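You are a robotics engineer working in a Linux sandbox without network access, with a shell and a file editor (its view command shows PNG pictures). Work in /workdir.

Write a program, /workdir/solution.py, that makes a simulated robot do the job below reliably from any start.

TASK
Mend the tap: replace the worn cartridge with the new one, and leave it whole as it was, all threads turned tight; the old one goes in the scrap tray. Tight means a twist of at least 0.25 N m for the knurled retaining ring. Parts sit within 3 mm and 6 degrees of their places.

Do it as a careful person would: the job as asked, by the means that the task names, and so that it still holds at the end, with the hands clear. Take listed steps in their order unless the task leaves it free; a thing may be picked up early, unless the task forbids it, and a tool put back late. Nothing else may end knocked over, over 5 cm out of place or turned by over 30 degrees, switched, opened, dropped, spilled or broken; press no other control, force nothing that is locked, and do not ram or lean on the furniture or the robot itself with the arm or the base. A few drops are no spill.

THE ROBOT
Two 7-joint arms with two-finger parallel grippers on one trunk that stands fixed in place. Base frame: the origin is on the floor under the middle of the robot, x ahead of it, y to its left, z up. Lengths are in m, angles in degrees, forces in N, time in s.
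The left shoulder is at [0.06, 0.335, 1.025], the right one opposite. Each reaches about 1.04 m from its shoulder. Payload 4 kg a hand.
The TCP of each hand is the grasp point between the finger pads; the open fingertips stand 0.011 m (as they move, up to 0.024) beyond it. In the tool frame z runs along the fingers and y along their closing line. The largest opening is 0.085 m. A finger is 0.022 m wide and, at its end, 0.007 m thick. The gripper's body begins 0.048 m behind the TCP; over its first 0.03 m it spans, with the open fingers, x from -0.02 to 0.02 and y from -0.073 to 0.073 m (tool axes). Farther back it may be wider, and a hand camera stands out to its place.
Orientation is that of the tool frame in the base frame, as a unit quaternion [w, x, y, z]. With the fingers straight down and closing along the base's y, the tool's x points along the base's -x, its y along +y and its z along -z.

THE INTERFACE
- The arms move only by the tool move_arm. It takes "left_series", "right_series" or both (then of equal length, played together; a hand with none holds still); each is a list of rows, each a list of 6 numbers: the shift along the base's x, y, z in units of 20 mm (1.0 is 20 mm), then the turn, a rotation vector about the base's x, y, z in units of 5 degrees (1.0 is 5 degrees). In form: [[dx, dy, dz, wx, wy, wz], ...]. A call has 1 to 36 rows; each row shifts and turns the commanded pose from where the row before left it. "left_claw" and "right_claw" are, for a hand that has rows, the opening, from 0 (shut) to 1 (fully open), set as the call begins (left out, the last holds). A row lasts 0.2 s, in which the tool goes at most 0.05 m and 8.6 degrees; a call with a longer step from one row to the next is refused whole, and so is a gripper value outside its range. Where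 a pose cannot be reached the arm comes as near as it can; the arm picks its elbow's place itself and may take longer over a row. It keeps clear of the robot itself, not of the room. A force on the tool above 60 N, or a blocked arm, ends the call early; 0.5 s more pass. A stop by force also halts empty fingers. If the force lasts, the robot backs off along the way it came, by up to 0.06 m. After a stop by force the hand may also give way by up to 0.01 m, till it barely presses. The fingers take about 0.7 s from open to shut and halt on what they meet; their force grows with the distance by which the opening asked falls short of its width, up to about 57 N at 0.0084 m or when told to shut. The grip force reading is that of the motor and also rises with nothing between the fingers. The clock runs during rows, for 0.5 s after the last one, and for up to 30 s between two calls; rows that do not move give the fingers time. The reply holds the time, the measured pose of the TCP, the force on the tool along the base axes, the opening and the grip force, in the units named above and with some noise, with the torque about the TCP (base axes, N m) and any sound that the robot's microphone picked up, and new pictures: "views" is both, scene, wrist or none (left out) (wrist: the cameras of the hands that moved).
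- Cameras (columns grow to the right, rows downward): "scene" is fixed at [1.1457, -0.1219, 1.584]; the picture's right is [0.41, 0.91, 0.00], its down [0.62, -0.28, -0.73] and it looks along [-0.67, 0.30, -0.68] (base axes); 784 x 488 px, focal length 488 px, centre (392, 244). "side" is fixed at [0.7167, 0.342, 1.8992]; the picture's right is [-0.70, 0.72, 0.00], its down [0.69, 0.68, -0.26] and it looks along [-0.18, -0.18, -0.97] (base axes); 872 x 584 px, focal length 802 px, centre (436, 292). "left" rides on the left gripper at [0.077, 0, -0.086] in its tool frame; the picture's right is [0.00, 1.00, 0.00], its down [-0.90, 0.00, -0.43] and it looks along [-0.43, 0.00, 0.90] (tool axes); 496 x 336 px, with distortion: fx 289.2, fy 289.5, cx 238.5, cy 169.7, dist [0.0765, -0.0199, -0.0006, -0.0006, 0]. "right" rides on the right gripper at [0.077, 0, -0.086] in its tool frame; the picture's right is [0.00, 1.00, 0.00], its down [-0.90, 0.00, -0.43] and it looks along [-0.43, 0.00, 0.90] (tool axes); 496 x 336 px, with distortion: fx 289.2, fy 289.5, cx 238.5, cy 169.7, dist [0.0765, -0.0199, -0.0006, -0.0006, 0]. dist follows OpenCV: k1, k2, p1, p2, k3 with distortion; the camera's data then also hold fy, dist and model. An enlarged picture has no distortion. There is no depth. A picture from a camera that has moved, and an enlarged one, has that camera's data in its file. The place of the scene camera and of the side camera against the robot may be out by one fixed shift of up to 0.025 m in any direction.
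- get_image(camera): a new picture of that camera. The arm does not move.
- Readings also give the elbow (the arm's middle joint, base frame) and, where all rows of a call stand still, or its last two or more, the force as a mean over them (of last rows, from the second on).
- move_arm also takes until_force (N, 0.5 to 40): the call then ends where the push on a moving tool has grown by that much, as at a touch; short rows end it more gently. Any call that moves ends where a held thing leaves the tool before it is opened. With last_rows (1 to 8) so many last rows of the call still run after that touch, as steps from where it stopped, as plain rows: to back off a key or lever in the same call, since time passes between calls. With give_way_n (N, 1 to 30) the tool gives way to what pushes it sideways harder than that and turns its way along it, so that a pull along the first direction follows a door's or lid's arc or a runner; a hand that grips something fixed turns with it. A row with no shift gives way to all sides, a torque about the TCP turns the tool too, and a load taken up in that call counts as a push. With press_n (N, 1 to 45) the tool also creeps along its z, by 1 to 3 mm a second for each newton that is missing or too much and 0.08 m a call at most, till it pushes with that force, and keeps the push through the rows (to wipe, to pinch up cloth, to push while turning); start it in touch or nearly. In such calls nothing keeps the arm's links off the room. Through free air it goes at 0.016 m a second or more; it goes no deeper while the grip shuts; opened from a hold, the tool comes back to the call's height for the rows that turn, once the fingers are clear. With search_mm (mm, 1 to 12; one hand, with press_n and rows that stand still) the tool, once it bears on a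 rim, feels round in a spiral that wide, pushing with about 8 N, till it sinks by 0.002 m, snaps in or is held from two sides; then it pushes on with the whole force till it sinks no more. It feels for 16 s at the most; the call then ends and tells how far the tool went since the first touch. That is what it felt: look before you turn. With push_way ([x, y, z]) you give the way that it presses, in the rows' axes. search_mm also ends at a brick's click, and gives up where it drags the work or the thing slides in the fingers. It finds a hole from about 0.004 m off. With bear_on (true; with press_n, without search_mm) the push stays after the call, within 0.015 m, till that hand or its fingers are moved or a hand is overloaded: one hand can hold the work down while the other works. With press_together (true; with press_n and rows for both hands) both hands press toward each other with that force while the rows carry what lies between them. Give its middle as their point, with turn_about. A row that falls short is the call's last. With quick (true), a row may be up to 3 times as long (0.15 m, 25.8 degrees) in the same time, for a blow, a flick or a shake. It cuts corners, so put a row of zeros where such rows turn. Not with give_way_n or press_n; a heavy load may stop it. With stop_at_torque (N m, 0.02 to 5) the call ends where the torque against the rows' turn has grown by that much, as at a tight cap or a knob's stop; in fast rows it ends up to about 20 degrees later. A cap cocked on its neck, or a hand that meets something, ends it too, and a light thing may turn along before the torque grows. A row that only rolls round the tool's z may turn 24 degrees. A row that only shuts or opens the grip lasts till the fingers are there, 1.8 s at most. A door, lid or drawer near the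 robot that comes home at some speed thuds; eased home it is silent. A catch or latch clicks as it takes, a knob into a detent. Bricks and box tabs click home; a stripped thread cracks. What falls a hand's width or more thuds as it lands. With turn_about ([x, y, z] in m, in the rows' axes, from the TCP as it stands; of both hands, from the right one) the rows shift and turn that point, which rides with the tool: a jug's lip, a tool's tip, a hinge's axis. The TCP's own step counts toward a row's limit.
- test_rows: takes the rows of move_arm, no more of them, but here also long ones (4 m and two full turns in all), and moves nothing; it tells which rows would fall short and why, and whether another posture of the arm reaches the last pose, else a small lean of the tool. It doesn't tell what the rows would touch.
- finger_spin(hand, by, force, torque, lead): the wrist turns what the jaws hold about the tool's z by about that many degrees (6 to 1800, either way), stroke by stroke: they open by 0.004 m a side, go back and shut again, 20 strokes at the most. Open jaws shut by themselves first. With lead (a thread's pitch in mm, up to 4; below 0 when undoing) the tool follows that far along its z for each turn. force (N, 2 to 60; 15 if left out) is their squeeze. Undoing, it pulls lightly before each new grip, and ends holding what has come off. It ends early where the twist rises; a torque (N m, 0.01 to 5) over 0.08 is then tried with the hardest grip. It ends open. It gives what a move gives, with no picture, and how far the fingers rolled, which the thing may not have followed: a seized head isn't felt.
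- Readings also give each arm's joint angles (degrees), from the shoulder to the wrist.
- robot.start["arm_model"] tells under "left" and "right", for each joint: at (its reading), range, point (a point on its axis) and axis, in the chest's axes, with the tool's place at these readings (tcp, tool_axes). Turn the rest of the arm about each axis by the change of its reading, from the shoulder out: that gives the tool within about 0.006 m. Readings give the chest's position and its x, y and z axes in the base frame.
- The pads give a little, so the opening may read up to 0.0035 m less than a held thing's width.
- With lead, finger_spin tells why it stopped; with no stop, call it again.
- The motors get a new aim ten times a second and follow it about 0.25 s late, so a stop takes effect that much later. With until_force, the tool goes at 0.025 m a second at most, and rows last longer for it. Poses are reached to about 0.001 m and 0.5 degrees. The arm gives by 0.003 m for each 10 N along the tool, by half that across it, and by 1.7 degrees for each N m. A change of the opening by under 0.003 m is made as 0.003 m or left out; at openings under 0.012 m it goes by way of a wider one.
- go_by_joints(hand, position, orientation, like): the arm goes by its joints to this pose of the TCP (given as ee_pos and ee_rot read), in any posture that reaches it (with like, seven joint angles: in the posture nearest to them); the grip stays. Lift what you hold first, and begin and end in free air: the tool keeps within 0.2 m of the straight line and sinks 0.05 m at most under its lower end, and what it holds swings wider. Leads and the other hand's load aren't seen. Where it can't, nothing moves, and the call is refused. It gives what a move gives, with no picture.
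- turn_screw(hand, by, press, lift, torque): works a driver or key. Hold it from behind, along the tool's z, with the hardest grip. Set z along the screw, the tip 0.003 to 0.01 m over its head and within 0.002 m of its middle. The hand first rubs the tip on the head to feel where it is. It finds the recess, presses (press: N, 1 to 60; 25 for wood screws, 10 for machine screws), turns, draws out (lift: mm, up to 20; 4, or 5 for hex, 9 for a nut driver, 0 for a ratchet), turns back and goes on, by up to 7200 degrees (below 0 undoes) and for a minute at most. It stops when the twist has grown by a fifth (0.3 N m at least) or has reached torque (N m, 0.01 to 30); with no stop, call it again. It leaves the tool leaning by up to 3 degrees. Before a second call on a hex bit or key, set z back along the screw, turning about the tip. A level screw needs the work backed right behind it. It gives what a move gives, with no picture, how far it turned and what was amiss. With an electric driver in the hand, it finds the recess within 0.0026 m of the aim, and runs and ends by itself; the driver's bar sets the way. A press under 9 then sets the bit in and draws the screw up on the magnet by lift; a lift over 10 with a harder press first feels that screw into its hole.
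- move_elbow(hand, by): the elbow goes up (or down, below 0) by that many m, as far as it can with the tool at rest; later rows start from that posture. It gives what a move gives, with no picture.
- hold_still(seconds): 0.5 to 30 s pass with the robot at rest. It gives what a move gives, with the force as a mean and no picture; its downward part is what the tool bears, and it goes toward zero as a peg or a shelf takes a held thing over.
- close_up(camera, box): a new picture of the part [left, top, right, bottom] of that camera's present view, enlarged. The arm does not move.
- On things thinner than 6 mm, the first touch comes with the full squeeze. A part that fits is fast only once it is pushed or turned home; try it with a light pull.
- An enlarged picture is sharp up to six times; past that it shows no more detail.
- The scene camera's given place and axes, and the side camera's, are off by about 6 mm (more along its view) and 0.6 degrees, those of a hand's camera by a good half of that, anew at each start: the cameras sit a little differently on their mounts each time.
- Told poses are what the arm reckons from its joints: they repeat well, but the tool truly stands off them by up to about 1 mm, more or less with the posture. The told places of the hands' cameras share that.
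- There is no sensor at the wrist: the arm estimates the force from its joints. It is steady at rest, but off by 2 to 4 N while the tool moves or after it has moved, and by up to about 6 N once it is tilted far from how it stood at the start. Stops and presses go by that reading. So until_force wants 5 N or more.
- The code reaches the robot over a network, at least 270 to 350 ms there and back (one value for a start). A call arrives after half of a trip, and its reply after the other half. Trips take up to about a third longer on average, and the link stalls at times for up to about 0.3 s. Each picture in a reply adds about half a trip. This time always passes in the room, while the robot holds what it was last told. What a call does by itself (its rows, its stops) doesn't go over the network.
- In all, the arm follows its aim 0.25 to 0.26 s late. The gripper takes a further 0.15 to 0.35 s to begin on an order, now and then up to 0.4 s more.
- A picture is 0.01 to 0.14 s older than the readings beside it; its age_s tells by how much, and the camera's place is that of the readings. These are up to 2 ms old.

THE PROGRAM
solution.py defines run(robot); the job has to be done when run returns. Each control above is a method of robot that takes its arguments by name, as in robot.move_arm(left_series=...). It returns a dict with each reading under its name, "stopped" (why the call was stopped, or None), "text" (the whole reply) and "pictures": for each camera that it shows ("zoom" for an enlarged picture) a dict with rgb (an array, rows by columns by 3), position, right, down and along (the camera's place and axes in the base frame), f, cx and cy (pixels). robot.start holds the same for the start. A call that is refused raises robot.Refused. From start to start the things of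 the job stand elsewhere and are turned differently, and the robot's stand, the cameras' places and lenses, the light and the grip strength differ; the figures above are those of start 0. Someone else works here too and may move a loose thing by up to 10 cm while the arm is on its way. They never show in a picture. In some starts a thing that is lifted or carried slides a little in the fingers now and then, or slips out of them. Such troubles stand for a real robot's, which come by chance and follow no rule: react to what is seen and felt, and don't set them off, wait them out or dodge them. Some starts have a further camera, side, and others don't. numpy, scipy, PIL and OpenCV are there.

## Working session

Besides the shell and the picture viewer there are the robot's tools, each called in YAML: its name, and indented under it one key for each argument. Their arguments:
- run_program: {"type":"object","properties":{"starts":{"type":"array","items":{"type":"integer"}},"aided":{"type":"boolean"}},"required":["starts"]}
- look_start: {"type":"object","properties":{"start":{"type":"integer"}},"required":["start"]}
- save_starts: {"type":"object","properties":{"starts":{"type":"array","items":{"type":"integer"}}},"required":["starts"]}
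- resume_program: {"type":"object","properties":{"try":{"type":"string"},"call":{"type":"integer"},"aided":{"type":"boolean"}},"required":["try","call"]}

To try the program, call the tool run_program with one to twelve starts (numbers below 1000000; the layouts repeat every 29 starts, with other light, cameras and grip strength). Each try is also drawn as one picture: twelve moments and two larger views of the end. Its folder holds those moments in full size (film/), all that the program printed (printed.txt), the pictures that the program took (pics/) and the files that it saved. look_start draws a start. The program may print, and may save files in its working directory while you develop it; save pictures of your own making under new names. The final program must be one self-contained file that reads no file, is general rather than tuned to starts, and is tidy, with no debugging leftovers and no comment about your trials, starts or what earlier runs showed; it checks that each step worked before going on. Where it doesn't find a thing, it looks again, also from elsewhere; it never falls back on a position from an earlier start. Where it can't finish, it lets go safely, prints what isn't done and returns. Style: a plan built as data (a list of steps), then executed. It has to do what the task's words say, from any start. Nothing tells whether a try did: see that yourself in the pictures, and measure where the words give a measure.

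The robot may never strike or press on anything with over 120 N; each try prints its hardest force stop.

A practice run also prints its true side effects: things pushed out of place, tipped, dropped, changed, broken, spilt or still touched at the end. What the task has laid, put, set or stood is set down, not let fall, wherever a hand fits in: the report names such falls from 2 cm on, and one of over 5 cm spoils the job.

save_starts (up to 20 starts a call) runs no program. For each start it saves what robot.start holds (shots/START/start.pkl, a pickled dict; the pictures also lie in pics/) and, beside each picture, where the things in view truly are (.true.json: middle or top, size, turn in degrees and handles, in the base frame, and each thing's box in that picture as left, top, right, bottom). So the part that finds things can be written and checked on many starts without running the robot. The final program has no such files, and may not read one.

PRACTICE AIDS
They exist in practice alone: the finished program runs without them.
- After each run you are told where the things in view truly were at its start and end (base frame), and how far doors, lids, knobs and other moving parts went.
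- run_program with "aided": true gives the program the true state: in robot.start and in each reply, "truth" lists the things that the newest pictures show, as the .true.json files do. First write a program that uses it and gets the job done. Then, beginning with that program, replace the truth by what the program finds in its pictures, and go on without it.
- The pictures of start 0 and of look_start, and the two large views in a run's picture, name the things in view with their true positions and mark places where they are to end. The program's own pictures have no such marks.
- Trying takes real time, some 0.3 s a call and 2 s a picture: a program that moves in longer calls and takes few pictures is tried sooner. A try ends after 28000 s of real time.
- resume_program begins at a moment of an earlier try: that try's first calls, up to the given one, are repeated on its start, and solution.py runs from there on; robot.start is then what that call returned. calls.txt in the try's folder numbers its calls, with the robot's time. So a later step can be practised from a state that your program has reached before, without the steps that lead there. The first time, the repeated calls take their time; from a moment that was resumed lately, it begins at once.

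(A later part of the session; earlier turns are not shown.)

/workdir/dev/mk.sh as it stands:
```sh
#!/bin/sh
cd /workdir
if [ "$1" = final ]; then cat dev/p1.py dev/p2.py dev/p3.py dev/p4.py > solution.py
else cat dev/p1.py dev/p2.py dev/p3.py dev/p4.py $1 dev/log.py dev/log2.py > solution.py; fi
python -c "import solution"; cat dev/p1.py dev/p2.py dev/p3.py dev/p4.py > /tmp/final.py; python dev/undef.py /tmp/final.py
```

```bash
cd /workdir; cat dev/p3.py
```

```text
# ---------------------------------------------------------------- arms

FULL_OPENING = 0.085
STILL = [0.0] * 6


def attitude(yaw, lean=(0, 0, 0)):
    """Fingers down, turned by yaw and then leant; the camera stands on the side opposite to yaw."""
    return turn(lean) @ turn(yaw * UP) @ FINGERS_DOWN


def leant(yaw, lean):
    """The attitude at a yaw, leant about the closing line so that the fingers point to the camera's side."""
    return attitude(yaw, lean * heading(yaw + 90))


def yaw_and_lean(pose):
    hinge = np.cross(-UP, pose[:3, 2])
    lean = hinge / max(norm(hinge), 1e-9) * np.degrees(np.arctan2(norm(hinge), -pose[2, 2]))
    return bearing(turn(-lean) @ pose[:3, 1]) - 90, lean


class Linkage:
    """An arm's joints, to tell which poses it reaches with its elbow up."""

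    def __init__(self, start, name):
        model, chest = start["arm_model"][name], frame(start["chest position"], np.transpose(start["chest axes"]))
        self.rest, self.limits = np.array(model["at"], float), np.array(model["range"], float)
        self.points = carried(chest, model["point"])
        self.axes = np.array(model["axis"]) @ chest[:3, :3].T
        self.axes /= norm(self.axes, axis=1, keepdims=True)
        self.tool = chest @ frame(model["tcp"], Rotation.from_matrix(np.transpose(model["tool_axes"])).as_matrix())
        _, points, axes = self.chain(np.zeros(7))
        self.shoulder, self.swing, self.roll = points[1], np.sign(axes[0, 2]), np.sign(axes[6, 2])

    def chain(self, angles):
        pose, points, axes = np.eye(4), [], []
        for point, axis, spin in zip(self.points, self.axes, turn(self.axes * (angles - self.rest)[:, None])):
            points.append(pose[:3, :3] @ point + pose[:3, 3])
            axes.append(pose[:3, :3] @ axis)
            pose = pose @ frame(point - spin @ point, spin)
        return pose @ self.tool, np.array(points), np.array(axes)

    def azimuth(self, point):
        return bearing(point - self.shoulder)

    def twist(self, pose):
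        """How far the wrist is turned from its middle, where the camera is on the far side."""
        return wrap(yaw_and_lean(pose)[0] - self.azimuth(spot(pose)) - 180)

    def posture(self, goal):
        """Joint angles for a pose, with the elbow bent and no joint near its stop, or None."""
        low, high = self.limits[:, 0] + 5, self.limits[:, 1] - 5
        angles = np.array([self.swing * self.azimuth(spot(goal)), 30, 0, 60, 0, 90, -self.roll * self.twist(goal)])
        for _ in range(30):
            angles = np.clip(angles, low, high)
            pose, points, axes = self.chain(angles)
            error = np.r_[spot(goal) - spot(pose), 0.3 * np.radians(turn_between(pose[:3, :3], goal[:3, :3]))]
            if norm(error) < 3e-4:
                return angles if angles[3] > 14 else None
            effect = np.r_[np.cross(axes, spot(pose) - points).T, 0.3 * axes.T] * [1, 1, 0, 1, 1, 1, 1]
            change = np.degrees(effect.T @ np.linalg.solve(effect @ effect.T + 1e-4 * np.eye(6), error))
            angles = angles + change * min(1, 20 / np.abs(change).max())
        return None


class Arm:
    """One arm with its gripper and camera. aim is the pose that it was last told to take."""

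    def __init__(self, robot, name):
        self.robot, self.name, self.reply = robot, name, robot.start
        self.linkage = Linkage(robot.start, name)
        self.aim = self.pose
        self.mount = np.zeros(6)
        self.sounds = []

    def reading(self, name):
        return np.array(self.reply[f"{self.name}_{name}"])

    @property
    def pose(self):
        return frame(self.reading("ee_pos"), Rotation.from_quat(np.roll(self.reading("ee_rot"), -1)).as_matrix())

    @property
    def opening(self):
        return float(self.reading("width"))

    def note(self, reply, aim=None):
        """Keep a reply's readings and sounds, and tell why its call was stopped."""
        self.reply = reply
        self.aim = self.pose if aim is None or reply["stopped"] else aim
        for line in reply["text"].splitlines():
            if line.startswith("heard:"):
                self.sounds += re.findall("snap|pop", line)
        if "left the tool" in reply["text"]:
            raise Slip("it slipped out of the fingers")
        return reply["stopped"]

    def play(self, rows, opening=None, **options):
        rows, aim = np.array(rows, float), self.aim
        for row in rows:
            aim = frame(spot(aim) + 0.02 * row[:3], turn(5 * row[3:]) @ aim[:3, :3])
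        options[f"{self.name}_series"] = rows.tolist()
        if opening is not None:
            options[f"{self.name}_claw"] = float(min(opening / FULL_OPENING, 1.0))
        return self.note(self.robot.move_arm(**options), None if "press_n" in options else aim)

    def grip(self, opening):
        self.play([STILL], opening)

    def shift(self, rise=0.0, yaw=0.0, rows=1, **options):
        """Rise and turn from the present aim, and let the tool settle."""
        return self.play([[0, 0, rise / 0.02 / rows, 0, 0, yaw / 5 / rows]] * rows + [STILL], **options)

    def spin(self, **options):
        return self.note(self.robot.finger_spin(hand=self.name, **options))

    def go(self, goal, pace, opening=None, **options):
        """Play the rows to goal, turning the wrist the way its joint allows; tell why they were stopped."""
        start, linkage = self.aim, self.linkage
        (yaw, lean), (_, end_lean) = yaw_and_lean(start), yaw_and_lean(goal)
        twist = -linkage.roll * self.reading("joint angles")[6]
        twist += wrap(linkage.twist(start) - twist)
        swing = linkage.twist(goal) - twist + wrap(linkage.azimuth(spot(goal)) - linkage.azimuth(spot(start)))
        way = spot(goal) - spot(start)
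        count = int(np.ceil(max(1, norm(way) / pace, np.hypot(swing, norm(end_lean - lean)) / 8)))
        axes = [attitude(yaw + swing * t, lean + (end_lean - lean) * t) for t in np.linspace(0, 1, count + 1)]
        rows = [np.r_[way / count / 0.02, turn_between(a, b) / 5] for a, b in zip(axes, axes[1:])] + [STILL]
        for first in range(0, len(rows), 36):
            stopped = self.play(rows[first:first + 36], opening, **options)
            if stopped:
                return stopped
        return None

    def move(self, goal, opening=None, pace=0.03):
        """Go straight to a pose through free air."""
        if np.allclose(goal, self.aim, atol=1e-4) and (opening is None or abs(opening - self.opening) < 0.002):
            return
        for _ in range(3):
            stopped = self.go(goal, pace, opening)
            if stopped:
                raise Trouble(f"the arm was stopped: {stopped}")
            if norm(spot(self.pose) - spot(goal)) < 0.002 and norm(turn_between(self.pose[:3, :3], goal[:3, :3])) < 1.2:
                return
            self.aim = self.pose
        if norm(spot(self.pose) - spot(goal)) > 0.004:
            raise Trouble("the arm does not get to its pose")

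    def feel_to(self, goal, pace=0.002):
        """Go slowly toward a pose; tell whether something was met on the way."""
        return bool(self.go(goal, pace, until_force=7))

    def swing_to(self, goal):
        """Go to a pose by the joints, into the posture with the elbow up."""
        angles = self.linkage.posture(goal)
        if angles is None:
            raise Trouble("the pose is out of reach")
        quaternion = np.roll(Rotation.from_matrix(goal[:3, :3]).as_quat(), 1)
        stopped = self.note(self.robot.go_by_joints(hand=self.name, position=spot(goal).tolist(),
                                                    orientation=quaternion.tolist(), like=angles.tolist()))
        if stopped:
            raise Trouble(f"the arm was stopped: {stopped}")

    def lift_elbow(self):
        """Bring the elbow back up if long turns of the wrist have swung it aside."""
        if abs(self.reading("joint angles")[2]) > 45:
            self.note(self.robot.move_elbow(hand=self.name, by=0.2))

    def rest(self):
        """Stand the hand high at its own side, with the camera toward the work."""
        side = np.sign(self.linkage.shoulder[1])
        self.swing_to(frame([0.30, 0.50 * side, 1.24], leant(-55 * side, -20)))

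    def view(self, picture):
        return View(picture, self.mount, self.pose, self.opening)

    def look(self):
        return self.view(self.robot.get_image(camera=self.name)["pictures"][self.name])

    def enlarge(self, view, point, half):
        """An enlarged picture of what lies within half of a point in the present view."""
        size = np.array(view.rgb.shape[1::-1])
        reach = np.clip(half * view.scale(point) * size / size[1], size / 12, size / 2)
        middle = np.clip(view.project(point), reach, size - reach)
        box = np.r_[middle - reach, middle + reach].astype(int).tolist()
        return self.view(self.robot.close_up(camera=self.name, box=box)["pictures"]["zoom"])
```

```bash
cd /workdir; head -c 29000 dev/p4.py
```

```text
# ---------------------------------------------------------------- room on the bench

class Ground:
    """A map of where the bench is bare wood, round the tap. Each view has a vote on what it shows."""
    HALF, STEP = 0.42, 0.002

    def __init__(self, tap, views):
        self.centre = spot(tap)
        maps = [view.from_above(self.centre, self.HALF, self.STEP) for view in views]
        self.points = maps[0][0]
        local = carried(inverse(tap), self.points)
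        self.under_tap = inside(local, widened(PLATE, 0.006)) | inside(local, (0, 0.19, -0.014, 0.014))
        self.border = inside(local, widened(PLATE, 0.035)) & ~inside(local, widened(PLATE, 0.012))
        samples = np.concatenate([rgb[known & self.border & (rgb.max(2) < 250)] for _, rgb, known in maps])
        self.wood = np.median(self.yellowness(samples))
        self.votes = self.distance = np.zeros(self.border.shape)

    @staticmethod
    def yellowness(rgb):
        return np.log((rgb[..., 1] + 10) / (rgb[..., 2] + 10))

    def add(self, view, rods):
        """Count a view in, but for what lies behind the rods."""
        _, rgb, known = view.from_above(self.centre, self.HALF, self.STEP)
        known[known] = ~Shape(rods=rods).hides(self.points[known], spot(view.pose))
        known = cv2.erode(known.astype(np.uint8), np.ones((9, 9))) > 0
        rgb = cv2.GaussianBlur(cv2.morphologyEx(rgb, cv2.MORPH_CLOSE, np.ones((3, 3))), (0, 0), 0.8)
        yellow, glare = self.yellowness(rgb) - self.wood, rgb[..., 1] > 235
        sharp = norm(np.gradient(np.log(rgb[..., 2] + 10)), axis=0) > 0.11
        thing = sharp | (yellow > 0.22) | (yellow < -0.09) & ~glare
        thing = cv2.morphologyEx(thing.astype(np.uint8), cv2.MORPH_CLOSE, np.ones((7, 7)))
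        self.votes = np.clip(self.votes + known * np.where(thing, -1.1, np.where(glare, 0.3, 1.0)), -2, 2)
        taken = cv2.morphologyEx(((self.votes <= 0) | self.under_tap).astype(np.uint8), cv2.MORPH_OPEN, np.ones((3, 3)))
        labels = cv2.connectedComponents(1 - taken)[1]
        bare = (np.isin(labels, labels[self.border]) & (taken == 0)).astype(np.uint8)
        self.distance = cv2.distanceTransform(np.pad(bare, 1), cv2.DIST_L2, 5)[1:-1, 1:-1] * self.STEP

    def room(self, points):
        """How far it is from each point to the nearest thing on the bench, or to its edge."""
        cells = np.round((points - self.points[0, 0])[..., :2] / self.STEP).astype(int)
        return self.distance[tuple(np.moveaxis(np.clip(cells, 0, len(self.distance) - 1), -1, 0))]

    def bend(self, start, end):
        """The point by way of which a path from start to end is short and keeps over bare bench."""
        bends = (start + end) / 2 + grid(span(0.12, 0.02), span(0.12, 0.02), [0])
        shares = np.linspace(0, 1, 16)[:, None, None]
        costs = [norm(bends - tip, axis=1) * (1 + 60 * lack(self.room(tip + shares * (bends - tip)), 0.06).mean(0))
                 for tip in (start, end)]
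        return bends[sum(costs).argmin()]


def lack(value, wanted):
    return np.maximum(wanted - value, 0)


def hand_balls(opening):
    """Middles and radii of balls that wrap the fingers, knuckles, body, camera and wrist, in tool axes."""
    half = [(0, opening / 2 + 0.005, 0.010, 0.012), (0, opening / 2 + 0.014, -0.018, 0.018), (0, 0.055, -0.055, 0.022),
            (0.08, 0.02, -0.095, 0.028)]
    balls = [(x, side * y, z, radius) for x, y, z, radius in half for side in (-1, 1)]
    balls = np.array(balls + [(0, 0, -0.09, 0.045), (0, 0, -0.15, 0.048), (0, 0, -0.21, 0.048)])
    return balls[:, :3], balls[:, 3]


def distance_to_rod(points, start, end):
    share = np.clip((points - start) @ (end - start) / norm(end - start) ** 2, 0, 1)
    return norm(points - start - share[..., None] * (end - start), axis=-1)


def grasp_pose(part, pose, yaw, lean):
    """The tool's pose that takes a part with the ends of the pads."""
    axes, angle = leant(yaw, lean), np.radians(abs(lean))
    corner = 0.007 * np.cos(angle) + 0.011 * np.sin(angle)  # how far the fingertips reach under the grip
    if is_standing(pose):
        pad = point_of(pose, part.tips + corner)
    else:
        pad = point_of(pose, part.waist)
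        pad[2] = max(pad[2], part.lowest(pose) + part.floor + corner)
    return frame(pad - (fingertips(part.width) - 0.007) * axes[:, 2], axes)


def setting_lean(in_hand):
    """The hand's lean that sets a part down as nearly upright as it can, and the quarter turns then left."""
    lean = np.degrees(np.arctan2(in_hand[0, 2], -in_hand[2, 2]))
    return next((wrap(lean + 90 * left), abs(left)) for left in (0, 1, -1, 2) if -40 < wrap(lean + 90 * left) < 58)


def backed_off(tool, distance):
    return tool @ frame(-distance * UP)


# ---------------------------------------------------------------- the job

BENCH_GUESS = 0.85  # only to find the tap; its true height is measured there
TRAVEL = 0.215  # the TCP's height over the bench between places
CLUTTER = 0.055  # how high the other things on the bench are taken to be
PLAY = 0.022  # how much wider than a part the fingers open
MOUNT_PLAY = np.array([0.003, 0.003, 0.003, 0.35, 0.35, 0.35])
GIVE = 1.7  # degrees that the arm gives for each N m
TIGHT = 0.4  # N m; well over the 0.25 that is asked for


class Job:
    """What is known of the work, and the moves and looks that the steps are made of."""

    def __init__(self, robot):
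        self.robot = robot
        self.arms = [Arm(robot, name) for name in ("left", "right")]
        self.arm = self.tap = self.tray = self.ground = None
        self.bench = BENCH_GUESS
        self.poses = {}  # where each part rests; for the held one, where it was taken from
        self.held = self.in_hand = None
        self.blocked = []  # grasps that have just failed

    def on_tap(self, height, yaw=None):
        return upright(point_of(self.tap, height), yaw_of(self.tap) if yaw is None else yaw)

    def is_on_tap(self, pose):
        return apart(pose, self.tap) < 0.02 and pose[2, 3] > self.bench + 0.06

    def is_seated(self, part, pose):
        return apart(pose, self.tap) < 0.003 and tilt_of(pose) < 6 and abs(self.over_seat(part, pose)) < 0.01

    def over_seat(self, part, pose):
        return pose[2, 3] - point_of(self.tap, part.seat)[2]

    def shape_of(self, part, pose):
        return part.sunk if self.is_on_tap(pose) else part.shape

    def rods(self, but=None):
        """The room that the tap and its parts take up, wherever they are."""
        things = [(self.tap, TAP_RODS)]
        things += [(self.arm.pose @ self.in_hand if part is self.held else pose, part.shape.rods)
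                   for part, pose in self.poses.items() if part is not but]
        return [(*carried(pose, [start, end]), radius) for pose, rods in things for start, end, radius in rods]

    # ---- getting about

    def outward(self, pose):
        """The yaw at which the wrist is in the middle of its range, over a pose."""
        return self.arm.linkage.azimuth(spot(pose)) + 180

    def reaches(self, *tools):
        """Whether the arm can take each of these poses, and rise from it."""
        linkage = self.arm.linkage
        return all(abs(linkage.twist(pose)) < 145 and linkage.posture(pose) is not None
                   for tool in tools for pose in (tool, raised(tool, 0.06)))

    def leaning(self, point, axes, place):
        """The first pose place(axes) that is within reach, with the tool leant ever more outward."""
        hinge = heading(self.arm.linkage.azimuth(point) - 90)
        for lean in [*range(0, 52, 4), -8, -16, -24]:
            pose = place(turn(lean * hinge) @ axes)
            if self.arm.linkage.posture(pose) is not None:
                return pose
        raise Trouble("the place is out of reach")

    def overhead(self, tool):
        point = np.r_[spot(tool)[:2], self.bench + TRAVEL]
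        return self.leaning(point, tool[:3, :3], lambda axes: frame(point, axes))

    def facing(self, point, yaw, height=TRAVEL, lean=0):
        """A pose at a height over the bench, with the fingers pointing at a point."""
        drop = self.bench + height - point[2]
        return self.leaning(point, leant(yaw, lean), lambda axes: frame(point + axes[:, 2] * drop / axes[2, 2], axes))

    def rise(self):
        """Go up to the height of travel, at first without turning the tool."""
        arm = self.arm
        short = self.bench + TRAVEL - arm.pose[2, 3]
        if short > 0.01:
            arm.move(raised(arm.aim, min(short, 0.055)), pace=0.012)
        if short > 0.065:
            arm.move(self.overhead(arm.aim))

    def travel(self, tool, opening=None):
        """Go to a pose with the hand empty."""
        self.rise()
        self.arm.lift_elbow()
        self.arm.move(tool, opening)

    def carry(self, tool):
        """Bring the held part to over a pose of the tool, keeping over bare bench."""
        arm = self.arm
        self.rise()
        if apart(arm.aim, tool) > 0.12:
            bend = self.ground.bend(spot(arm.aim), spot(self.overhead(tool)))
            arm.move(self.overhead(frame(bend, arm.aim[:3, :3])), pace=0.02)
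        arm.move(self.overhead(tool), pace=0.02)
        if arm.opening < self.held.width - 0.008:
            raise Slip("the fingers are empty")

    def crowding(self, tools, part):
        """How much the hand lacks of easy room on its way down to each of these poses."""
        middles, radii = hand_balls(part.width + PLAY)
        balls = carried(tools, middles)
        way = np.array([balls + lift * UP - back * tools[:, None, :3, 2]
                        for lift, back in ((0, 0), (0.04, 0), (0.08, 0), (0, 0.04), (0.04, 0.05), (0.08, 0.05))])
        gaps = np.min([distance_to_rod(way, start, end) - radius for start, end, radius in self.rods(part)], (0, 1))
        gaps = (gaps - radii).min(-1)
        room = np.maximum(self.ground.room(balls), balls[..., 2] - self.bench - CLUTTER) - radii
        return (lack(gaps, 0.02) + 5 * lack(gaps, 0.004) + 100 * lack(gaps, -0.004)
                + 0.3 * lack(room, 0.012).sum(-1) + lack(room, 0).sum(-1))

    # ---- looking

    def look_at(self, point, yaw, height=TRAVEL, lean=0):
        tool = self.facing(point, yaw, height, lean)
        if self.held is None:
            self.travel(tool, FULL_OPENING)
        else:
            self.carry(tool)
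        return self.arm.look()

    def looks_round(self, point, yaw=None, widths=(0.14, 0.28)):
        """Views of a place: from above, from other sides, and then of the bench round it."""
        point = np.r_[point[:2], self.bench]
        middle = self.outward(frame(point))
        yield self.look_at(point, middle if yaw is None else yaw)
        for twist in (-70, 70):
            yield self.look_at(point, middle + twist, TRAVEL + 0.03)
        for width, way in itertools.product(widths, range(0, 360, 90)):
            aside = point + width * heading(yaw_of(self.tap) + way)
            if 0.33 < norm((aside - self.arm.linkage.shoulder)[:2]) < 0.88:
                yield self.look_at(aside, self.outward(frame(aside)), TRAVEL + 0.06)

    def track_tap(self, view, half=0.0):
        """Follow the tap, which stands loose, by its plate; tell whether that was seen."""
        start = self.tap
        if half:
            guess = match_tap(view, spot(self.tap), half)[1]
            start = frame(spot(guess), turn(wrap(yaw_of(guess) - yaw_of(start)) * UP) @ start[:3, :3])
        pose, share = refine([view], TAP, start, np.array([0.003, 0.003, 0, 0, 0, 2]), (0.005, 0.003, 0.001, 0.001))
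        if share < 0.6:
            return not half and self.track_tap(view, 0.12)
        for part, place in self.poses.items():
            if self.is_on_tap(place):
                self.poses[part] = pose @ inverse(self.tap) @ place
        self.tap = pose
        return True

    def find(self, view, part, last, half=0.016):
        """Keep the pose of a part that rests about as last says; tell whether it does."""
        shape = self.shape_of(part, last)
        if self.is_seated(part, last):
            heights = part.seat + np.arange(-0.002, 0.01, 0.0005)
            start = best_of(view, shape, upright([point_of(self.tap, z) for z in heights], yaw_of(last)))[1]
            play = [0.0002, 0.0002, 0.001, 0, 0, 2]
        else:
            start, play = slide(view, shape, last, half, 0.001)[1], [0.001, 0.001, 0.0001, 0, 0, 2]
        if part is HANDLE or not is_standing(last):
            turns = shifted(frame(part.middle(start)), grid([0], [0], [0], [0], [0], span(12, 1)))
            turns = turns @ frame(-part.middle(start)) @ start if tilt_of(last) > 45 else start @ upright(0 * UP, span(12, 1))
            start = best_of(view, shape, turns)[1]
        score, pose = merit([view], shape, start, play, (0.0015, 0.001, 0.0005))
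        if score < 0.45 or not colour_fits(view, part, pose):
            return False
        self.poses[part] = pose
        return True

    def guesses(self, view, part):
        """Poses in which a view may show a part that has fallen or been moved."""
        blocks = grid(span(0.4, 0.05), span(0.4, 0.05), [0])
        on_plate = blocks[inside(blocks, widened(PLATE, 0.02))] + PLATE_TOP * UP
        centres = carried(self.tap, np.r_[blocks[~inside(blocks, widened(PLATE, -0.025))], on_plate])
        centres = centres[view.shows(centres) & (norm((centres - spot(view.tool))[:, :2], axis=1) < 0.2)]
        yield from guesses_at(view, part, centres)
        if view.shows(point_of(self.tap, part.seat + 0.02)):
            yield from guesses_over(view, part, self.on_tap(part.seat))

    def confirm(self, views, part, guess):
        """Fit a guess to all the views that show it, and give it with its score."""
        middle, tap = part.middle(guess)[None], Shape(rods=self.rods(part)[:len(TAP_RODS)])
        views = [view for view in views if view.shows(middle)
                 and (self.is_on_tap(guess) or not tap.hides(middle, spot(view.pose)))]
        if len(views) < 2:
            return 0.0, guess
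        score, pose = merit(views, self.shape_of(part, guess), guess, [0.002, 0.002, 0.001, 2, 2, 3],
                            (0.003, 0.002, 0.001, 0.001))
        return score * any(colour_fits(view, part, pose) for view in views), pose

    def locate(self, part, yaw=None):
        """Find a part again, where it was last or else anywhere round there, and give a view of it."""
        views, guesses = [], []
        for view in self.looks_round(part.middle(self.poses[part]), yaw):
            if apart(view.tool, self.tap) < 0.1:
                self.track_tap(view)
            if not views and self.find(view, part, self.poses[part]):
                return view
            views.append(view)
            guesses += self.guesses(view, part)
            if len(views) >= 3:
                score, pose = max((self.confirm(views, part, guess) for guess in guesses), key=lambda fit: fit[0])
                if score > 0.48:
                    self.poses[part] = pose
                    for seen in views:
                        self.ground.add(seen, self.rods())
                    return self.look_at(np.r_[part.middle(pose)[:2], self.bench], self.outward(pose))
        raise Trouble(f"the {part.name} is not to be seen")

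    def pinpoint(self, part, view):
        """Place a part exactly, from an enlargement of the present view."""
        close = self.arm.enlarge(view, part.middle(self.poses[part]), 0.055 if part is HANDLE else 0.04)
        if not self.find(close, part, self.poses[part], 0.005):
            raise Trouble(f"the {part.name} is not where it was seen")
        return self.poses[part]

    def inspect(self, part):
        """How far a part on the tap stands over its seat."""
        pose = self.pinpoint(part, self.locate(part))
        if not self.is_seated(part, pose):
            raise Trouble(f"the {part.name} does not sit on the tap")
        return self.over_seat(part, pose)

    def find_tray(self):
        for view in self.looks_round(spot(self.tray)):
            found = tray_patches(view, spot(self.tray), 0.26)
            if found:
                self.tray = found[0]
                return view
        raise Trouble("the scrap tray is not to be seen")

    # ---- taking and letting go

    def tool_for(self, pose):
        """The tool's pose that brings the held part to a pose."""
        return pose @ inverse(self.in_hand)

    def grasps(self, part, pose):
        """Yaws and leans at which the fingers can take a part, each with a cost."""
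        yaws = dict.fromkeys(self.outward(pose) + np.arange(-120, 121, 20), 0)
        if is_standing(pose):
            if part is HANDLE:  # on the flats of its hub, best with the lever under the camera
                yaws = {yaw_of(pose) + side * angle: cost for side in (-1, 1)
                        for angle, cost in ((168.75, 0), (146.25, 0.004), (11.25, 0.008), (33.75, 0.012))}
            return [(yaw, lean, cost + 0.0012 * abs(lean)) for yaw, cost in yaws.items() for lean in range(-30, 42, 6)]
        if part is HANDLE or tilt_of(pose) < 135:
            line = yaw_of(pose) if part is HANDLE else bearing(pose[:3, 2]) + 90
            yaws = line - 90, line + 90
        return [(yaw, lean, 0.0001 * abs(lean) + 0.05 * setting_lean(leant(yaw, lean).T @ pose[:3, :3])[1])
                for yaw in yaws for lean in range(-38, 57, 4)]

    def choose_grasp(self, part, pose):
        """The yaw and the lean of a grasp that is clear of other things and brings the part on its way."""
        options = np.array(self.grasps(part, pose))
        tools = np.array([grasp_pose(part, pose, yaw, lean) for yaw, lean, _ in options])
        costs = options[:, 2] + 0.00005 * np.abs(wrap(options[:, 0] - self.outward(pose)))
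        costs += sum(0.05 * (np.abs(tools - tool).max((1, 2)) < 0.3) for tool in self.blocked)
        if not self.is_on_tap(pose):
            costs += self.crowding(tools, part)
        goal = raised(self.tray, TRAY_FLOOR) if part is WORN else self.on_tap(part.seat)
        for index in np.argsort(costs)[:(costs < 0.6).sum()]:
            yaw, lean, _ = options[index]
            goal_yaw = yaw + yaw_of(goal) - yaw_of(pose) if part is HANDLE else self.outward(goal)
            if self.reaches(tools[index], *[grasp_pose(part, goal, goal_yaw, lean)] * bool(is_standing(pose))):
                return yaw, lean
        raise Trouble(f"the fingers cannot get at the {part.name}")

    def approach(self, part):
        """Bring the open fingers round a part, looking at it again on the way."""
        arm, last = self.arm, self.poses[part]
        self.locate(part, self.choose_grasp(part, last)[0] if self.is_seated(part, last) else None)
        seen = self.poses[part]
        yaw, lean = self.choose_grasp(part, seen)
        hover = backed_off(grasp_pose(part, seen, yaw, lean), 0.06)
        self.travel(self.overhead(hover), part.width + PLAY)
        arm.move(hover)
        pose = self.pinpoint(part, arm.look())
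        if part is HANDLE or not is_standing(pose):
            yaw += turn_between(seen[:3, :3], pose[:3, :3])[2]
        else:
            self.poses[part] = pose = pose @ upright(0 * UP, yaw - yaw_of(pose))
        grasp = grasp_pose(part, pose, yaw, lean)
        self.blocked.append(grasp)
        arm.move(backed_off(grasp, 0.04))
        if arm.feel_to(grasp, 0.004) and arm.feel_to(grasp) and norm(spot(arm.pose) - spot(grasp)) > 0.005:
            raise Trouble(f"the fingers met something on their way to the {part.name}")

    def shut_on(self, part):
        self.arm.grip(0)
        if abs(self.arm.opening - part.width) > 0.003:
            raise Trouble(f"the fingers have missed the {part.name}")
        self.blocked.clear()
        self.in_hand = inverse(self.arm.pose) @ self.poses[part]
        self.in_hand[1, 3] = 0

    def pick_up(self, part):
        self.approach(part)
        if part is RING and self.is_seated(part, self.poses[part]):
            self.unscrew()
        else:
            self.shut_on(part)
        self.held = part
        if self.is_on_tap(self.poses[part]) and self.arm.shift(0.03, rows=15):
            raise Trouble(f"the {part.name} does not come off")
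        self.rise()

    def take(self, part):
        """Have a part upright in the fingers. One that lies is first stood up, a quarter turn at a time."""
        for _ in range(6):
            if self.held is None:
                self.pick_up(part)
            if is_standing(self.poses[part]):
                return
            self.put_on_bench()
        raise Trouble(f"the {part.name} cannot be stood up")

    def unscrew(self):
        """Undo the ring stroke by stroke, pulling lightly after each, till it comes away."""
        arm, stroke = self.arm, 200
        for _ in range(12):
            pose = self.poses[RING] = upright(spot(self.poses[RING]), self.outward(self.tap) - stroke / 2)
            arm.move(grasp_pose(RING, pose, yaw_of(pose), 0), RING.width + 0.016)
            self.shut_on(RING)
            start = arm.pose[2, 3]
            arm.shift(0.001)
            arm.shift(PITCH * stroke / 360, stroke, rows=12)
            arm.shift(0.002)
            if arm.pose[2, 3] - start > 0.0026:
                return
            arm.grip(RING.width + 0.016)
            pose[2, 3] += min(PITCH * stroke / 360, 0.0045 - self.over_seat(RING, pose))
        raise Trouble("the ring does not come off")

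    def let_go(self, pose):
        """Open the fingers on a part that rests at a pose, and draw them away."""
        part, self.held, self.poses[self.held] = self.held, None, pose
        self.arm.grip(part.width + PLAY)
        self.arm.move(backed_off(self.arm.aim, 0.04), pace=0.012)
        self.rise()

    def set_down(self, pose, over=0.02):
        """Lower the held part till it rests at a pose, and let go of it."""
        arm, tool = self.arm, self.tool_for(pose)
        self.carry(tool)
        arm.move(raised(tool, 0.06))
        met = arm.feel_to(raised(tool, over), 0.005)
        for _ in range(2):
            if not met or arm.pose[2, 3] > tool[2, 3] + 0.003:
                met = arm.feel_to(raised(tool, -0.01))
        if not met or arm.pose[2, 3] > tool[2, 3] + over:
            raise Trouble(f"the {self.held.name} does not come to rest at the right height")
        self.let_go(pose)

    def choose_place(self):
        """A pose on bare bench for the held part, with room for the hand."""
        part, linkage = self.held, self.arm.linkage
        points = self.ground.points[::8, ::8].reshape(-1, 3)
        reach = norm((points - linkage.shoulder)[:, :2], axis=1)
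        fit = (self.ground.room(points) > 0.032) & (reach > 0.36) & (reach < 0.72)
        if not fit.any():
            raise Trouble("there is no room on the bench")
        index, twists = grid(np.flatnonzero(fit), np.arange(-120, 121, 30)).T.astype(int)
        points, reach = points[index], reach[index]
        lean, left = setting_lean(self.in_hand)
        poses = upright(points, linkage.azimuth(points) + 180 + twists) @ part.resting(leant(0, lean) @ self.in_hand[:3, :3])
        tools = self.tool_for(poses)
        room = self.ground.room(carried(poses, part.shape.points[::6])).min(1)
        others = [self.tray] + [pose for other, pose in self.poses.items() if other is not part]
        alone = np.min([norm((points - spot(pose))[:, :2], axis=1) for pose in others], 0)
        costs = (self.crowding(tools, part) + lack(room, 0.045) + 5 * lack(room, 0.012)
                 + 0.3 * lack(alone, 0.13) + 3 * lack(alone, 0.075) + 0.15 * lack(0.6, reach)
                 + 0.03 * norm(points - spot(self.tap), axis=1) + 0.00005 * np.abs(twists))
        for index in np.argsort(costs)[:400]:
            if self.reaches(tools[index]) and (not left or self.can_turn_up(part, poses[index], left)):
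                return poses[index]
        raise Trouble("there is no room within reach")

    def can_turn_up(self, part, pose, left):
        """Whether a part that lies at a pose, so many quarter turns from upright, can be turned further."""
        try:
            return setting_lean(leant(*self.choose_grasp(part, pose)).T @ pose[:3, :3])[1] < left
        except Trouble:
            return False

    def put_on_bench(self):
        for _ in range(3):
            pose = self.choose_place()
            self.carry(self.tool_for(pose))
            room = self.ground.room(self.held.middle(pose))
            self.ground.add(self.arm.look(), self.rods())
            if self.ground.room(self.held.middle(pose)) > min(room - 0.008, 0.045):
                break
        self.set_down(pose)

    def recover(self, trouble):
        """Get into a state from which a step can begin again: with the hand empty and high."""
        arm, part = self.arm, self.held
        if arm is None:
            return
        arm.aim = arm.pose
        if part is not None and (isinstance(trouble, Slip) or arm.opening < part.width - 0.008):
            self.held = None
            if apart(arm.pose @ self.in_hand, self.poses[part]) > 0.03:
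                self.poses[part] = arm.pose @ self.in_hand
        if self.held is not None:
            self.put_on_bench()
            return
        arm.play([STILL] * 4, max(arm.opening + 0.012, 0.07))
        if arm.pose[2, 3] < self.bench + 0.06:
            arm.move(backed_off(arm.aim, 0.04), pace=0.012)
        self.rise()


# ---------------------------------------------------------------- the steps

def find_tap(job):
    """Pick out the tap from afar, then make sure of it from above with the nearer hand."""
    def nearer(pose):
        return min(job.arms, key=lambda arm: norm(spot(pose) - arm.linkage.shoulder))

    def hover_over(pose):
        if job.arm not in (None, nearer(pose)):
            job.arm.rest()
        job.arm = nearer(pose)
        job.arm.swing_to(job.facing(spot(pose), job.outward(pose), 0.31))

    for arm in job.arms:
        arm.rest()
    views = [View(job.robot.get_image(camera="scene")["pictures"]["scene"])] + [arm.look() for arm in job.arms]
    views += [View(picture) for name, picture in job.robot.start["pictures"].items() if name == "side"]
    guesses = ranked([match_tap(view, np.array([0.55, 0, job.bench]), 0.5) for view in views], len(views))
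    guesses += [upright([0.52, y, job.bench]) for y in (0.12, -0.12, 0.4, -0.4)]
    for index, guess in enumerate(guesses):
        reach = norm((spot(guess) - nearer(guess).linkage.shoulder)[:2])
        if not 0.35 < reach < 0.75 or any(apart(guess, other) < 0.05 for other in guesses[:index]):
            continue
        hover_over(guess)
        view = job.arm.look()
        pose, share = refine([view], TAP, match_tap(view, spot(guess), 0.25)[1], np.array([0.01, 0.01, 0.01, 0, 0, 3]),
                             (0.008, 0.005, 0.003, 0.002))
        if share > 0.6:
            if nearer(pose) is not job.arm:
                hover_over(pose)
            job.tap, job.bench = pose, pose[2, 3]
            return
    raise Trouble("the tap is not to be seen")


def measure_tap(job):
    """Look at the tap from all round: that gives its axis, the bench's height and how the camera truly sits."""
    top, middle = point_of(job.tap, 0.1), job.outward(job.tap)
    views = [job.look_at(top, middle + twist, height, lean) for twist, height, lean in
             ((-120, 0.28, 12), (-85, 0.22, -14), (0, 0.25, 0), (85, 0.22, 14), (120, 0.28, -12))]
    play = np.array([0.005, 0.005, 0.005, 0, 0, 2])
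    pose, _ = refine(views, TAP, job.tap, play, (0.009, 0.006, 0.004, 0.002), MOUNT_PLAY)
    pose, share = refine(views, WHOLE_TAP, pose, play + [0, 0, 0, 0.1, 0.1, 0], (0.002, 0.001, 0.001), MOUNT_PLAY)
    if share < 0.7:
        job.arm.mount[:] = 0
        job.track_tap(views[-1])
        raise Trouble("the views of the tap do not agree")
    job.tap, job.bench = pose, pose[2, 3]
    job.poses = {part: job.on_tap(part.seat) for part in (HANDLE, RING, WORN)}
    job.ground = Ground(pose, views)
    for view in views:
        job.ground.add(view, job.rods())


def find_loose_things(job):
    """Find the new cartridge and the scrap tray, and map the bare bench on the way."""
    for view in job.looks_round(spot(job.tap), widths=(0.24,)):
        if job.tray is None:
            job.tray = next(iter(tray_patches(view, spot(job.tap), 0.48)), None)
        if NEW not in job.poses:
            any(job.find(view, NEW, guess, 0.024) for guess in blue_patches(view, spot(job.tap), 0.48))
        job.ground.add(view, job.rods())
    if job.tray is None or NEW not in job.poses:
        raise Trouble("the new cartridge and the scrap tray are not both to be seen")


def put_aside(job, part):
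    if job.is_on_tap(job.poses[part]):
        job.take(part)
        job.put_on_bench()
    job.locate(part, yaw_and_lean(job.arm.pose)[0])
    if job.is_on_tap(job.poses[part]):
        raise Trouble(f"the {part.name} is still on the tap")


def scrap(job, part):
    job.take(part)
    job.find_tray()
    job.set_d
```

```bash
cd /workdir; tail -c +28900 dev/p4.py; echo ------; cat dev/log.py; echo -----; cat dev/log2.py; cat dev/tr.sh; cat /tmp/m1.py; ls runs | tail
```

```text
e} is still on the tap")


def scrap(job, part):
    job.take(part)
    job.find_tray()
    job.set_down(upright(point_of(job.tray, TRAY_FLOOR), job.outward(job.tray)))
    view = job.find_tray()
    points, rgb, known = view.from_above(point_of(job.tray, 0.015), 0.07, 0.002)
    floor = inside(carried(inverse(job.tray), points), widened(TRAY, -0.012))
    if (floor & known & ~is_red(rgb)).sum() * 0.002 ** 2 < 0.0006:
        raise Trouble(f"the {part.name} is not in the tray")


def line_up(job, part, yaw):
    """Hang the held part straight over its seat, by how it is seen to lie in the fingers."""
    arm = job.arm
    job.carry(job.tool_for(job.on_tap(part.free, yaw)))
    for _ in range(3):
        arm.move(job.tool_for(job.on_tap(part.free, yaw)))
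        view, expected = arm.look(), arm.pose @ job.in_hand
        if not job.track_tap(view):
            raise Trouble("the tap is not to be seen")
        close = arm.enlarge(view, part.middle(expected), 0.05 if part is HANDLE else 0.04)
        pose, share = held_pose(view, close, part, expected)
        if share > 0.55:
            job.in_hand = inverse(arm.pose) @ pose
        if share <= 0.55 or tilt_of(pose) < 3:
            arm.move(job.tool_for(job.on_tap(part.free, yaw)))
            return
    raise Trouble(f"the {part.name} does not hang straight")


def set_on(job, part):
    """Carry a part to the tap, and lower it into place by touch."""
    arm, yaw = job.arm, None if part is HANDLE else job.outward(job.tap)
    job.take(part)
    line_up(job, part, yaw)
    seated = job.tool_for(job.on_tap(part.seat, yaw))

    def is_high():
        return arm.pose[2, 3] > seated[2, 3] + part.proud

    for _ in range(2):
        if is_high():
            arm.feel_to(raised(seated, -0.004))
    if is_high():
        arm.play([STILL] * 2, press_n=10, search_mm=5, push_way=[0, 0, -1])
    if is_high():
        raise Trouble(f"the {part.name} does not go down into its place")
    job.let_go(job.on_tap(part.seat, yaw))
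    if job.inspect(part) > part.proud:
        raise Trouble(f"the {part.name} stands too high")
    if part is HANDLE and abs(wrap(yaw_of(job.poses[part]) - yaw_of(job.tap))) > 4:
        raise Trouble("the lever does not point along the spout")


def straddle_ring(job, height, twist):
    """Bring the open fingers round the ring, at a height over its seat and a twist of the wrist."""
    tool = grasp_pose(RING, job.on_tap(RING.seat + height), job.outward(job.tap) + twist, 0)
    if job.arm.pose[2, 3] > tool[2, 3] + 0.05:
        job.travel(job.overhead(tool), RING.width + 0.016)
        job.arm.move(raised(tool, 0.05))
        if job.arm.feel_to(tool, 0.005) and job.arm.feel_to(tool):
            raise Trouble("the fingers met something on their way to the ring")
    job.arm.move(tool, RING.width + 0.016)


def screw_down(job):
    """Start the ring on its thread under a light push, and spin it down to its seat."""
    arm, height = job.arm, job.inspect(RING)
    for _ in range(4):
        straddle_ring(job, height, 90)
        if height > 0.0025:
            job.shut_on(RING)
            arm.shift(yaw=-160, rows=14, press_n=8)
            arm.grip(RING.width + 0.016)
            straddle_ring(job, height - 0.0005, 70)
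        for _ in range(3):
            if arm.spin(by=1200, force=30, lead=1000 * PITCH, torque=0.3):
                break
        height = job.inspect(RING)
        if height < 0.0025:
            return
    raise Trouble("the ring does not run down its thread")


def tighten(job):
    """Turn the ring on in small steps. The arm gives under the twist, and its springing back measures that."""
    arm, strain = job.arm, 0.5 * GIVE
    for _ in range(8):
        straddle_ring(job, 0, 70)
        job.shut_on(RING)
        for _ in range(40):
            arm.shift(yaw=-1)
            if turn_between(arm.aim[:3, :3], arm.pose[:3, :3])[2] > strain:
                strain += 0.1 * GIVE
                break
        strained = arm.pose
        arm.grip(RING.width + 0.016)
        twist = turn_between(arm.pose[:3, :3], strained[:3, :3])[2] / GIVE
        if twist > TIGHT:
            break
    else:
        raise Trouble("the ring does not come tight")
    if job.inspect(RING) > 0.0025:
        raise Trouble("the ring is tight, but not down on its seat")
    print(f"the ring holds a twist of {twist:.2f} N m")


def press_home(job):
    """Press on the handle's top with shut fingers till it snaps onto the stem."""
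    arm = job.arm
    job.inspect(HANDLE)
    top = frame(point_of(job.tap, HANDLE.seat + 0.034 + fingertips(0)), attitude(job.outward(job.tap)))
    job.travel(job.overhead(top), 0)
    arm.move(raised(top, 0.012))
    arm.feel_to(raised(top, -0.004))
    for force in (20, 35, 45, 45):
        arm.play([STILL] * 5, press_n=force)
    job.rise()
    if job.inspect(HANDLE) > 0.002 or arm.sounds[-1:] != ["snap"]:
        raise Trouble("the handle has not snapped home")


def stand_clear(job):
    job.travel(job.facing(spot(job.tap), job.outward(job.tap), 0.33), FULL_OPENING)
    job.arm.rest()


PLAN = [
    ("find the tap", find_tap),
    ("measure the tap", measure_tap),
    ("find the new cartridge and the scrap tray", find_loose_things),
    ("pull the handle off", put_aside, HANDLE),
    ("unscrew the ring", put_aside, RING),
    ("put the worn cartridge in the scrap tray", scrap, WORN),
    ("put the new cartridge in", set_on, NEW),
    ("set the ring on", set_on, RING),
    ("screw the ring down", screw_down),
    ("tighten the ring", tighten),
    ("set the handle on", set_on, HANDLE),
    ("press the handle home", press_home),
    ("take the hands clear", stand_clear),
]
TRIES = 6


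def attempt(job, action, *details):
    """Do an action; give the trouble that it met, or None."""
    try:
        action(job, *details)
    except (Trouble, job.robot.Refused) as trouble:
        return trouble
    return None


def run(robot):
    job = Job(robot)
    for index, (name, action, *details) in enumerate(PLAN):
        for _ in range(TRIES):
            trouble = attempt(job, action, *details)
            if trouble is None:
                print(f"done: {name}")
                break
            for _ in range(3):
                print(f"{name}: {trouble}")
                trouble = attempt(job, Job.recover, trouble)
                if trouble is None:
                    break
        else:
            if job.ground is not None:
                attempt(job, stand_clear)
            print("not done: " + "; ".join(step[0] for step in PLAN[index:]))
            return
------


# ---- practice logging (not part of the final program)
import pickle as _pk, time as _tm
_LOG=[]; _TRUE={}; _TAG=['']
class _Spy:
    def __init__(s,robot):
        s._r=robot; s.Refused=robot.Refused; s.start=dict(robot.start); s.n=0; s.last={}
        if 'arm_model' not in s.start:
            s.start['arm_model']=_pk.load(open('/workdir/shots/0/start.pkl','rb'))['arm_model']
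        s._keep('start',{},robot.start)
    def _keep(s,name,k,r):
        T={t['name']:t for t in r.get('truth',[])}; _TRUE.update(T)
        if 'clock' in r and 'left_ee_pos' in r: s.last={a:b for a,b in r.items() if a not in('pictures','truth','arm_model')}
        for c,p in r.get('pictures',{}).items():
            q=dict(p); q['rgb']=cv2.imencode('.png',p['rgb'])[1]
            _LOG.append(dict(n=s.n,tag=_TAG[0],cam=k.get('camera',c),zoom=c=='zoom',pic=q,truth=T,reply=s.last))
    def __getattr__(s,name):
        f=getattr(s._r,name)
        def g(**k):
            s.n+=1
            try: r=f(**k)
            except s.Refused as e:
                _CALLS.append('%d %s REFUSED %s'%(s.n,name,e)); raise
            s._keep(name,k,r)
            h=k.get('hand') or ('left' if 'left_series' in k else 'right' if 'right_series' in k else None)
            if h and h+'_ee_pos' in r:
                P=frame(r[h+'_ee_pos'],Rotation.from_quat(np.roll(r[h+'_ee_rot'],-1)).as_matrix()); y,l=yaw_and_lean(P)
                ex=[l_[:110] for l_ in r['text'].split('\n') if not l_.startswith(('clock','left_','right_','chest','left joints allow','right joints allow')) and 'changed by as much' not in l_]
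                o={a:(np.round(np.sum(b,0)*[20,20,20,5,5,5],1).tolist() if 'series' in a else round(b,3) if isinstance(b,float) else b) for a,b in k.items() if a not in('hand','position','orientation','like')}
                _CALLS.append('%d t%.0f %s %s -> %s y%.1f l%.1f F%s w%.4f g%.0f j3 %.0f %s'%(s.n,r['clock'],name[:9],' '.join('%s=%s'%(a.split('_')[-1],b) for a,b in o.items()),r[h+'_ee_pos'],wrap(y),norm(l),r[h+'_ft_force'],r[h+'_width'],r[h+'_grip_force'],r[h+'_joint angles'][2],ex or ''))
            else: _CALLS.append('%d %s %s [pic %d]'%(s.n,name,k.get('camera',''),len(_LOG)-1))
            return r
        return g
_CALLS=[]
def say(*a):
    t=' '.join(str(x) for x in a); _CALLS.append('# '+t)
_run=run
def run(robot):
    try: _run(_Spy(robot))
    finally:
        _pk.dump(_LOG,open('log.pkl','wb')); open('trace.txt','w').write('\n'.join(_CALLS)+'\n')
-----
_NM={'handle':'mixer handle','ring':'knurled retaining ring','worn cartridge':'worn cartridge','new cartridge':'new cartridge'}
_CEN={'handle':(0.021,0,0.017),'ring':(0,0,0.0098),'worn cartridge':(0,0,0.035),'new cartridge':(0,0,0.035)}
def _cmp(part,pose):
    if pose is None: return 'None'
    t=_TRUE.get(_NM[part.name]); s='%s tilt %.1f'%(np.round(spot(pose),4).tolist(),tilt_of(pose))
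    if t: s+=' err %s true tilt %d'%(np.round((carried(pose,[_CEN[part.name]])[0]-t['centre'])*1000,1).tolist(),t['tilt'])+(' yaw err %.1f'%wrap(yaw_of(pose)-t['yaw']-180) if part is HANDLE else '')
    return s
_print=print
def print(*a):
    say(*a)
    if not str(a[0]).startswith('done'): _print(*a)
def _wrap(o,n,f):
    g=getattr(o,n) if o else globals()[n]
    def w(*a,**k):
        r=g(*a,**k); f(r,*a,**k); return r
    setattr(o,n,w) if o else globals().__setitem__(n,w)
_M=[]; _C=[]
_wrap(None,'merit',lambda r,*a:_M.append(round(float(r[0]),2)))
def _ms():
    o=str(_M[-1:]); _M.clear(); return o
_wrap(Job,'find',lambda r,j,v,part,*a:say('pin ' if v.picture.get('dist') is None else 'find',part.name,_ms(),_cmp(part,j.poses[part] if r else None),('over seat %.1f'%(1000*j.over_seat(part,j.poses[part])) if r and j.is_on_tap(j.poses[part]) else '')))
_wrap(Job,'confirm',lambda r,j,vs,part,g:_C.append((len(vs),round(float(r[0]),2),int(tilt_of(r[1])),np.round(part.middle(r[1]),3).tolist())))
_loc=Job.locate
def _locate(j,part,*a):
    _C.clear(); t=_tm.time()
    try: return _loc(j,part,*a)
    finally:
        if _C:
            n=_C[-1][0]; out=[]
            for c in sorted([c for c in _C if c[0]==n],key=lambda c:-c[1]):
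                if not any(abs(c[2]-o[2])<30 and norm(np.subtract(c[3],o[3]))<0.01 for o in out): out.append(c)
            say('search',part.name,'views',n,'%.0fs'%(_tm.time()-t),_cmp(part,j.poses[part]),[o[1:] for o in out[:3]])
Job.locate=_locate
_wrap(None,'held_pose',lambda r,v,c,part,e:say('held',part.name,'q %.2f'%r[1],_cmp(part,r[0]),'vs expected',np.round((spot(r[0])-spot(e))@v.tool[:3,:3]*1000,1).tolist()))
_wrap(Job,'track_tap',lambda r,j,*a:say('tap',r,np.round(spot(j.on_tap(0.11)),4).tolist(),round(yaw_of(j.tap),1)))
_wrap(Job,'choose_grasp',lambda r,j,part,pose:pose is j.poses[part] and not j.is_on_tap(pose) and say('choice',part.name,'twist %.0f lean %d'%(wrap(r[0]-j.outward(pose)),r[1]),'crowd %.3f'%j.crowding(grasp_pose(part,pose,*r)[None],part)[0]))
_NP=[0]
def _pl(r,j):
    m=j.held.middle(r); _NP[0]+=1
    say('place',j.held.name,np.round(carried(inverse(j.tap),[m])[0],3).tolist(),'tilt %.0f reach %.2f room %.3f crowd %.3f'%(tilt_of(r),norm((m-j.arm.linkage.shoulder)[:2]),j.ground.room(m),j.crowding(j.tool_for(r)[None],j.held)[0]))
    b=j.ground.distance>0
    im=np.dstack([b*120,np.clip(j.ground.distance*2500,0,255),b*120]).astype(np.uint8); px=lambda p:tuple(int(x) for x in ((p-j.ground.points[0,0])/j.ground.STEP)[1::-1])
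    cv2.circle(im,px(m),12,(0,0,255)); cv2.polylines(im,[np.array([px(spot(j.arm.aim)),px(j.ground.bend(spot(j.arm.aim),np.r_[m[:2],j.arm.aim[2,3]])),px(m)])],False,(255,0,0)); cv2.imwrite('my_ground_%d.png'%_NP[0],im)
_wrap(Job,'choose_place',_pl)
_at=attempt
def attempt(job,action,*d):
    _TAG[0]=action.__name__+(' '+d[0].name if d and isinstance(d[0],Part) else '')
    if job.ground is not None:
        _ST[job.robot.n]=_pk.loads(_pk.dumps(dict(mount=job.arm.mount,tap=job.tap,tray=job.tray,poses={p.name:x for p,x in job.poses.items()},arm=job.arm.name,step=_TAG[0],sounds=job.arm.sounds,ground=dict(vars(job.ground),points=None,distance=job.ground.distance.astype('f2'),votes=job.ground.votes.astype('f2')))))
        _pk.dump(_ST,open('states.pkl','wb')); _pk.dump(_ST[job.robot.n],open('state.pkl','wb'))
    say('STEP',_TAG[0],'after call',job.robot.n); r=_at(job,action,*d)
    if action.__name__=='measure_tap':
        t=_TRUE.get('knurled retaining ring'); say('mount',np.round(job.arm.mount*[1e3,1e3,1e3,1,1,1],2).tolist(),'tap',np.round(spot(job.on_tap(0.112)),4).tolist(),'tilt %.2f'%tilt_of(job.tap),t and t['centre'])
    return r
_ST={}
#!/bin/sh
# show only notes and stops of a trace
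grep -E "^#|heard|stopped|REFUSED|finger_sp" /workdir/runs/$1/trace.txt | grep -vE "^# (done|tap True|grasp)" | cut -c1-${2:-200}
import sys; sys.path.insert(0,'/workdir/dev')
from ld import *
L=load(sys.argv[1]); idx=[int(a) for a in sys.argv[3:]]
mont([L[i]['pic']['rgb'] for i in idx],int(sys.argv[2]),'/tmp/v/m.png',['%d %s'%(i,L[i]['tag']) for i in idx],496,336)
015_start2
016_start0
016_start3
016_start7
016_start9
017_start8
018_start7
019_start7
020_start0
020_start2
```

```bash
cd /workdir; sh dev/mk.sh
```

```text
unused local corners in rectangle
unused local pose in errors
unused local yaws in guesses_at
unused local pad in held_pose
unused local slides in held_pose
unused local play in held_pose
unused local yaw in go
unused local shares in bend
unused local way in crowding
unused local middle in confirm
unused local tap in confirm
unused local top in measure_tap
unused local middle in measure_tap
unused globals ['run']
unused methods []
long lines [956, 1159]
```

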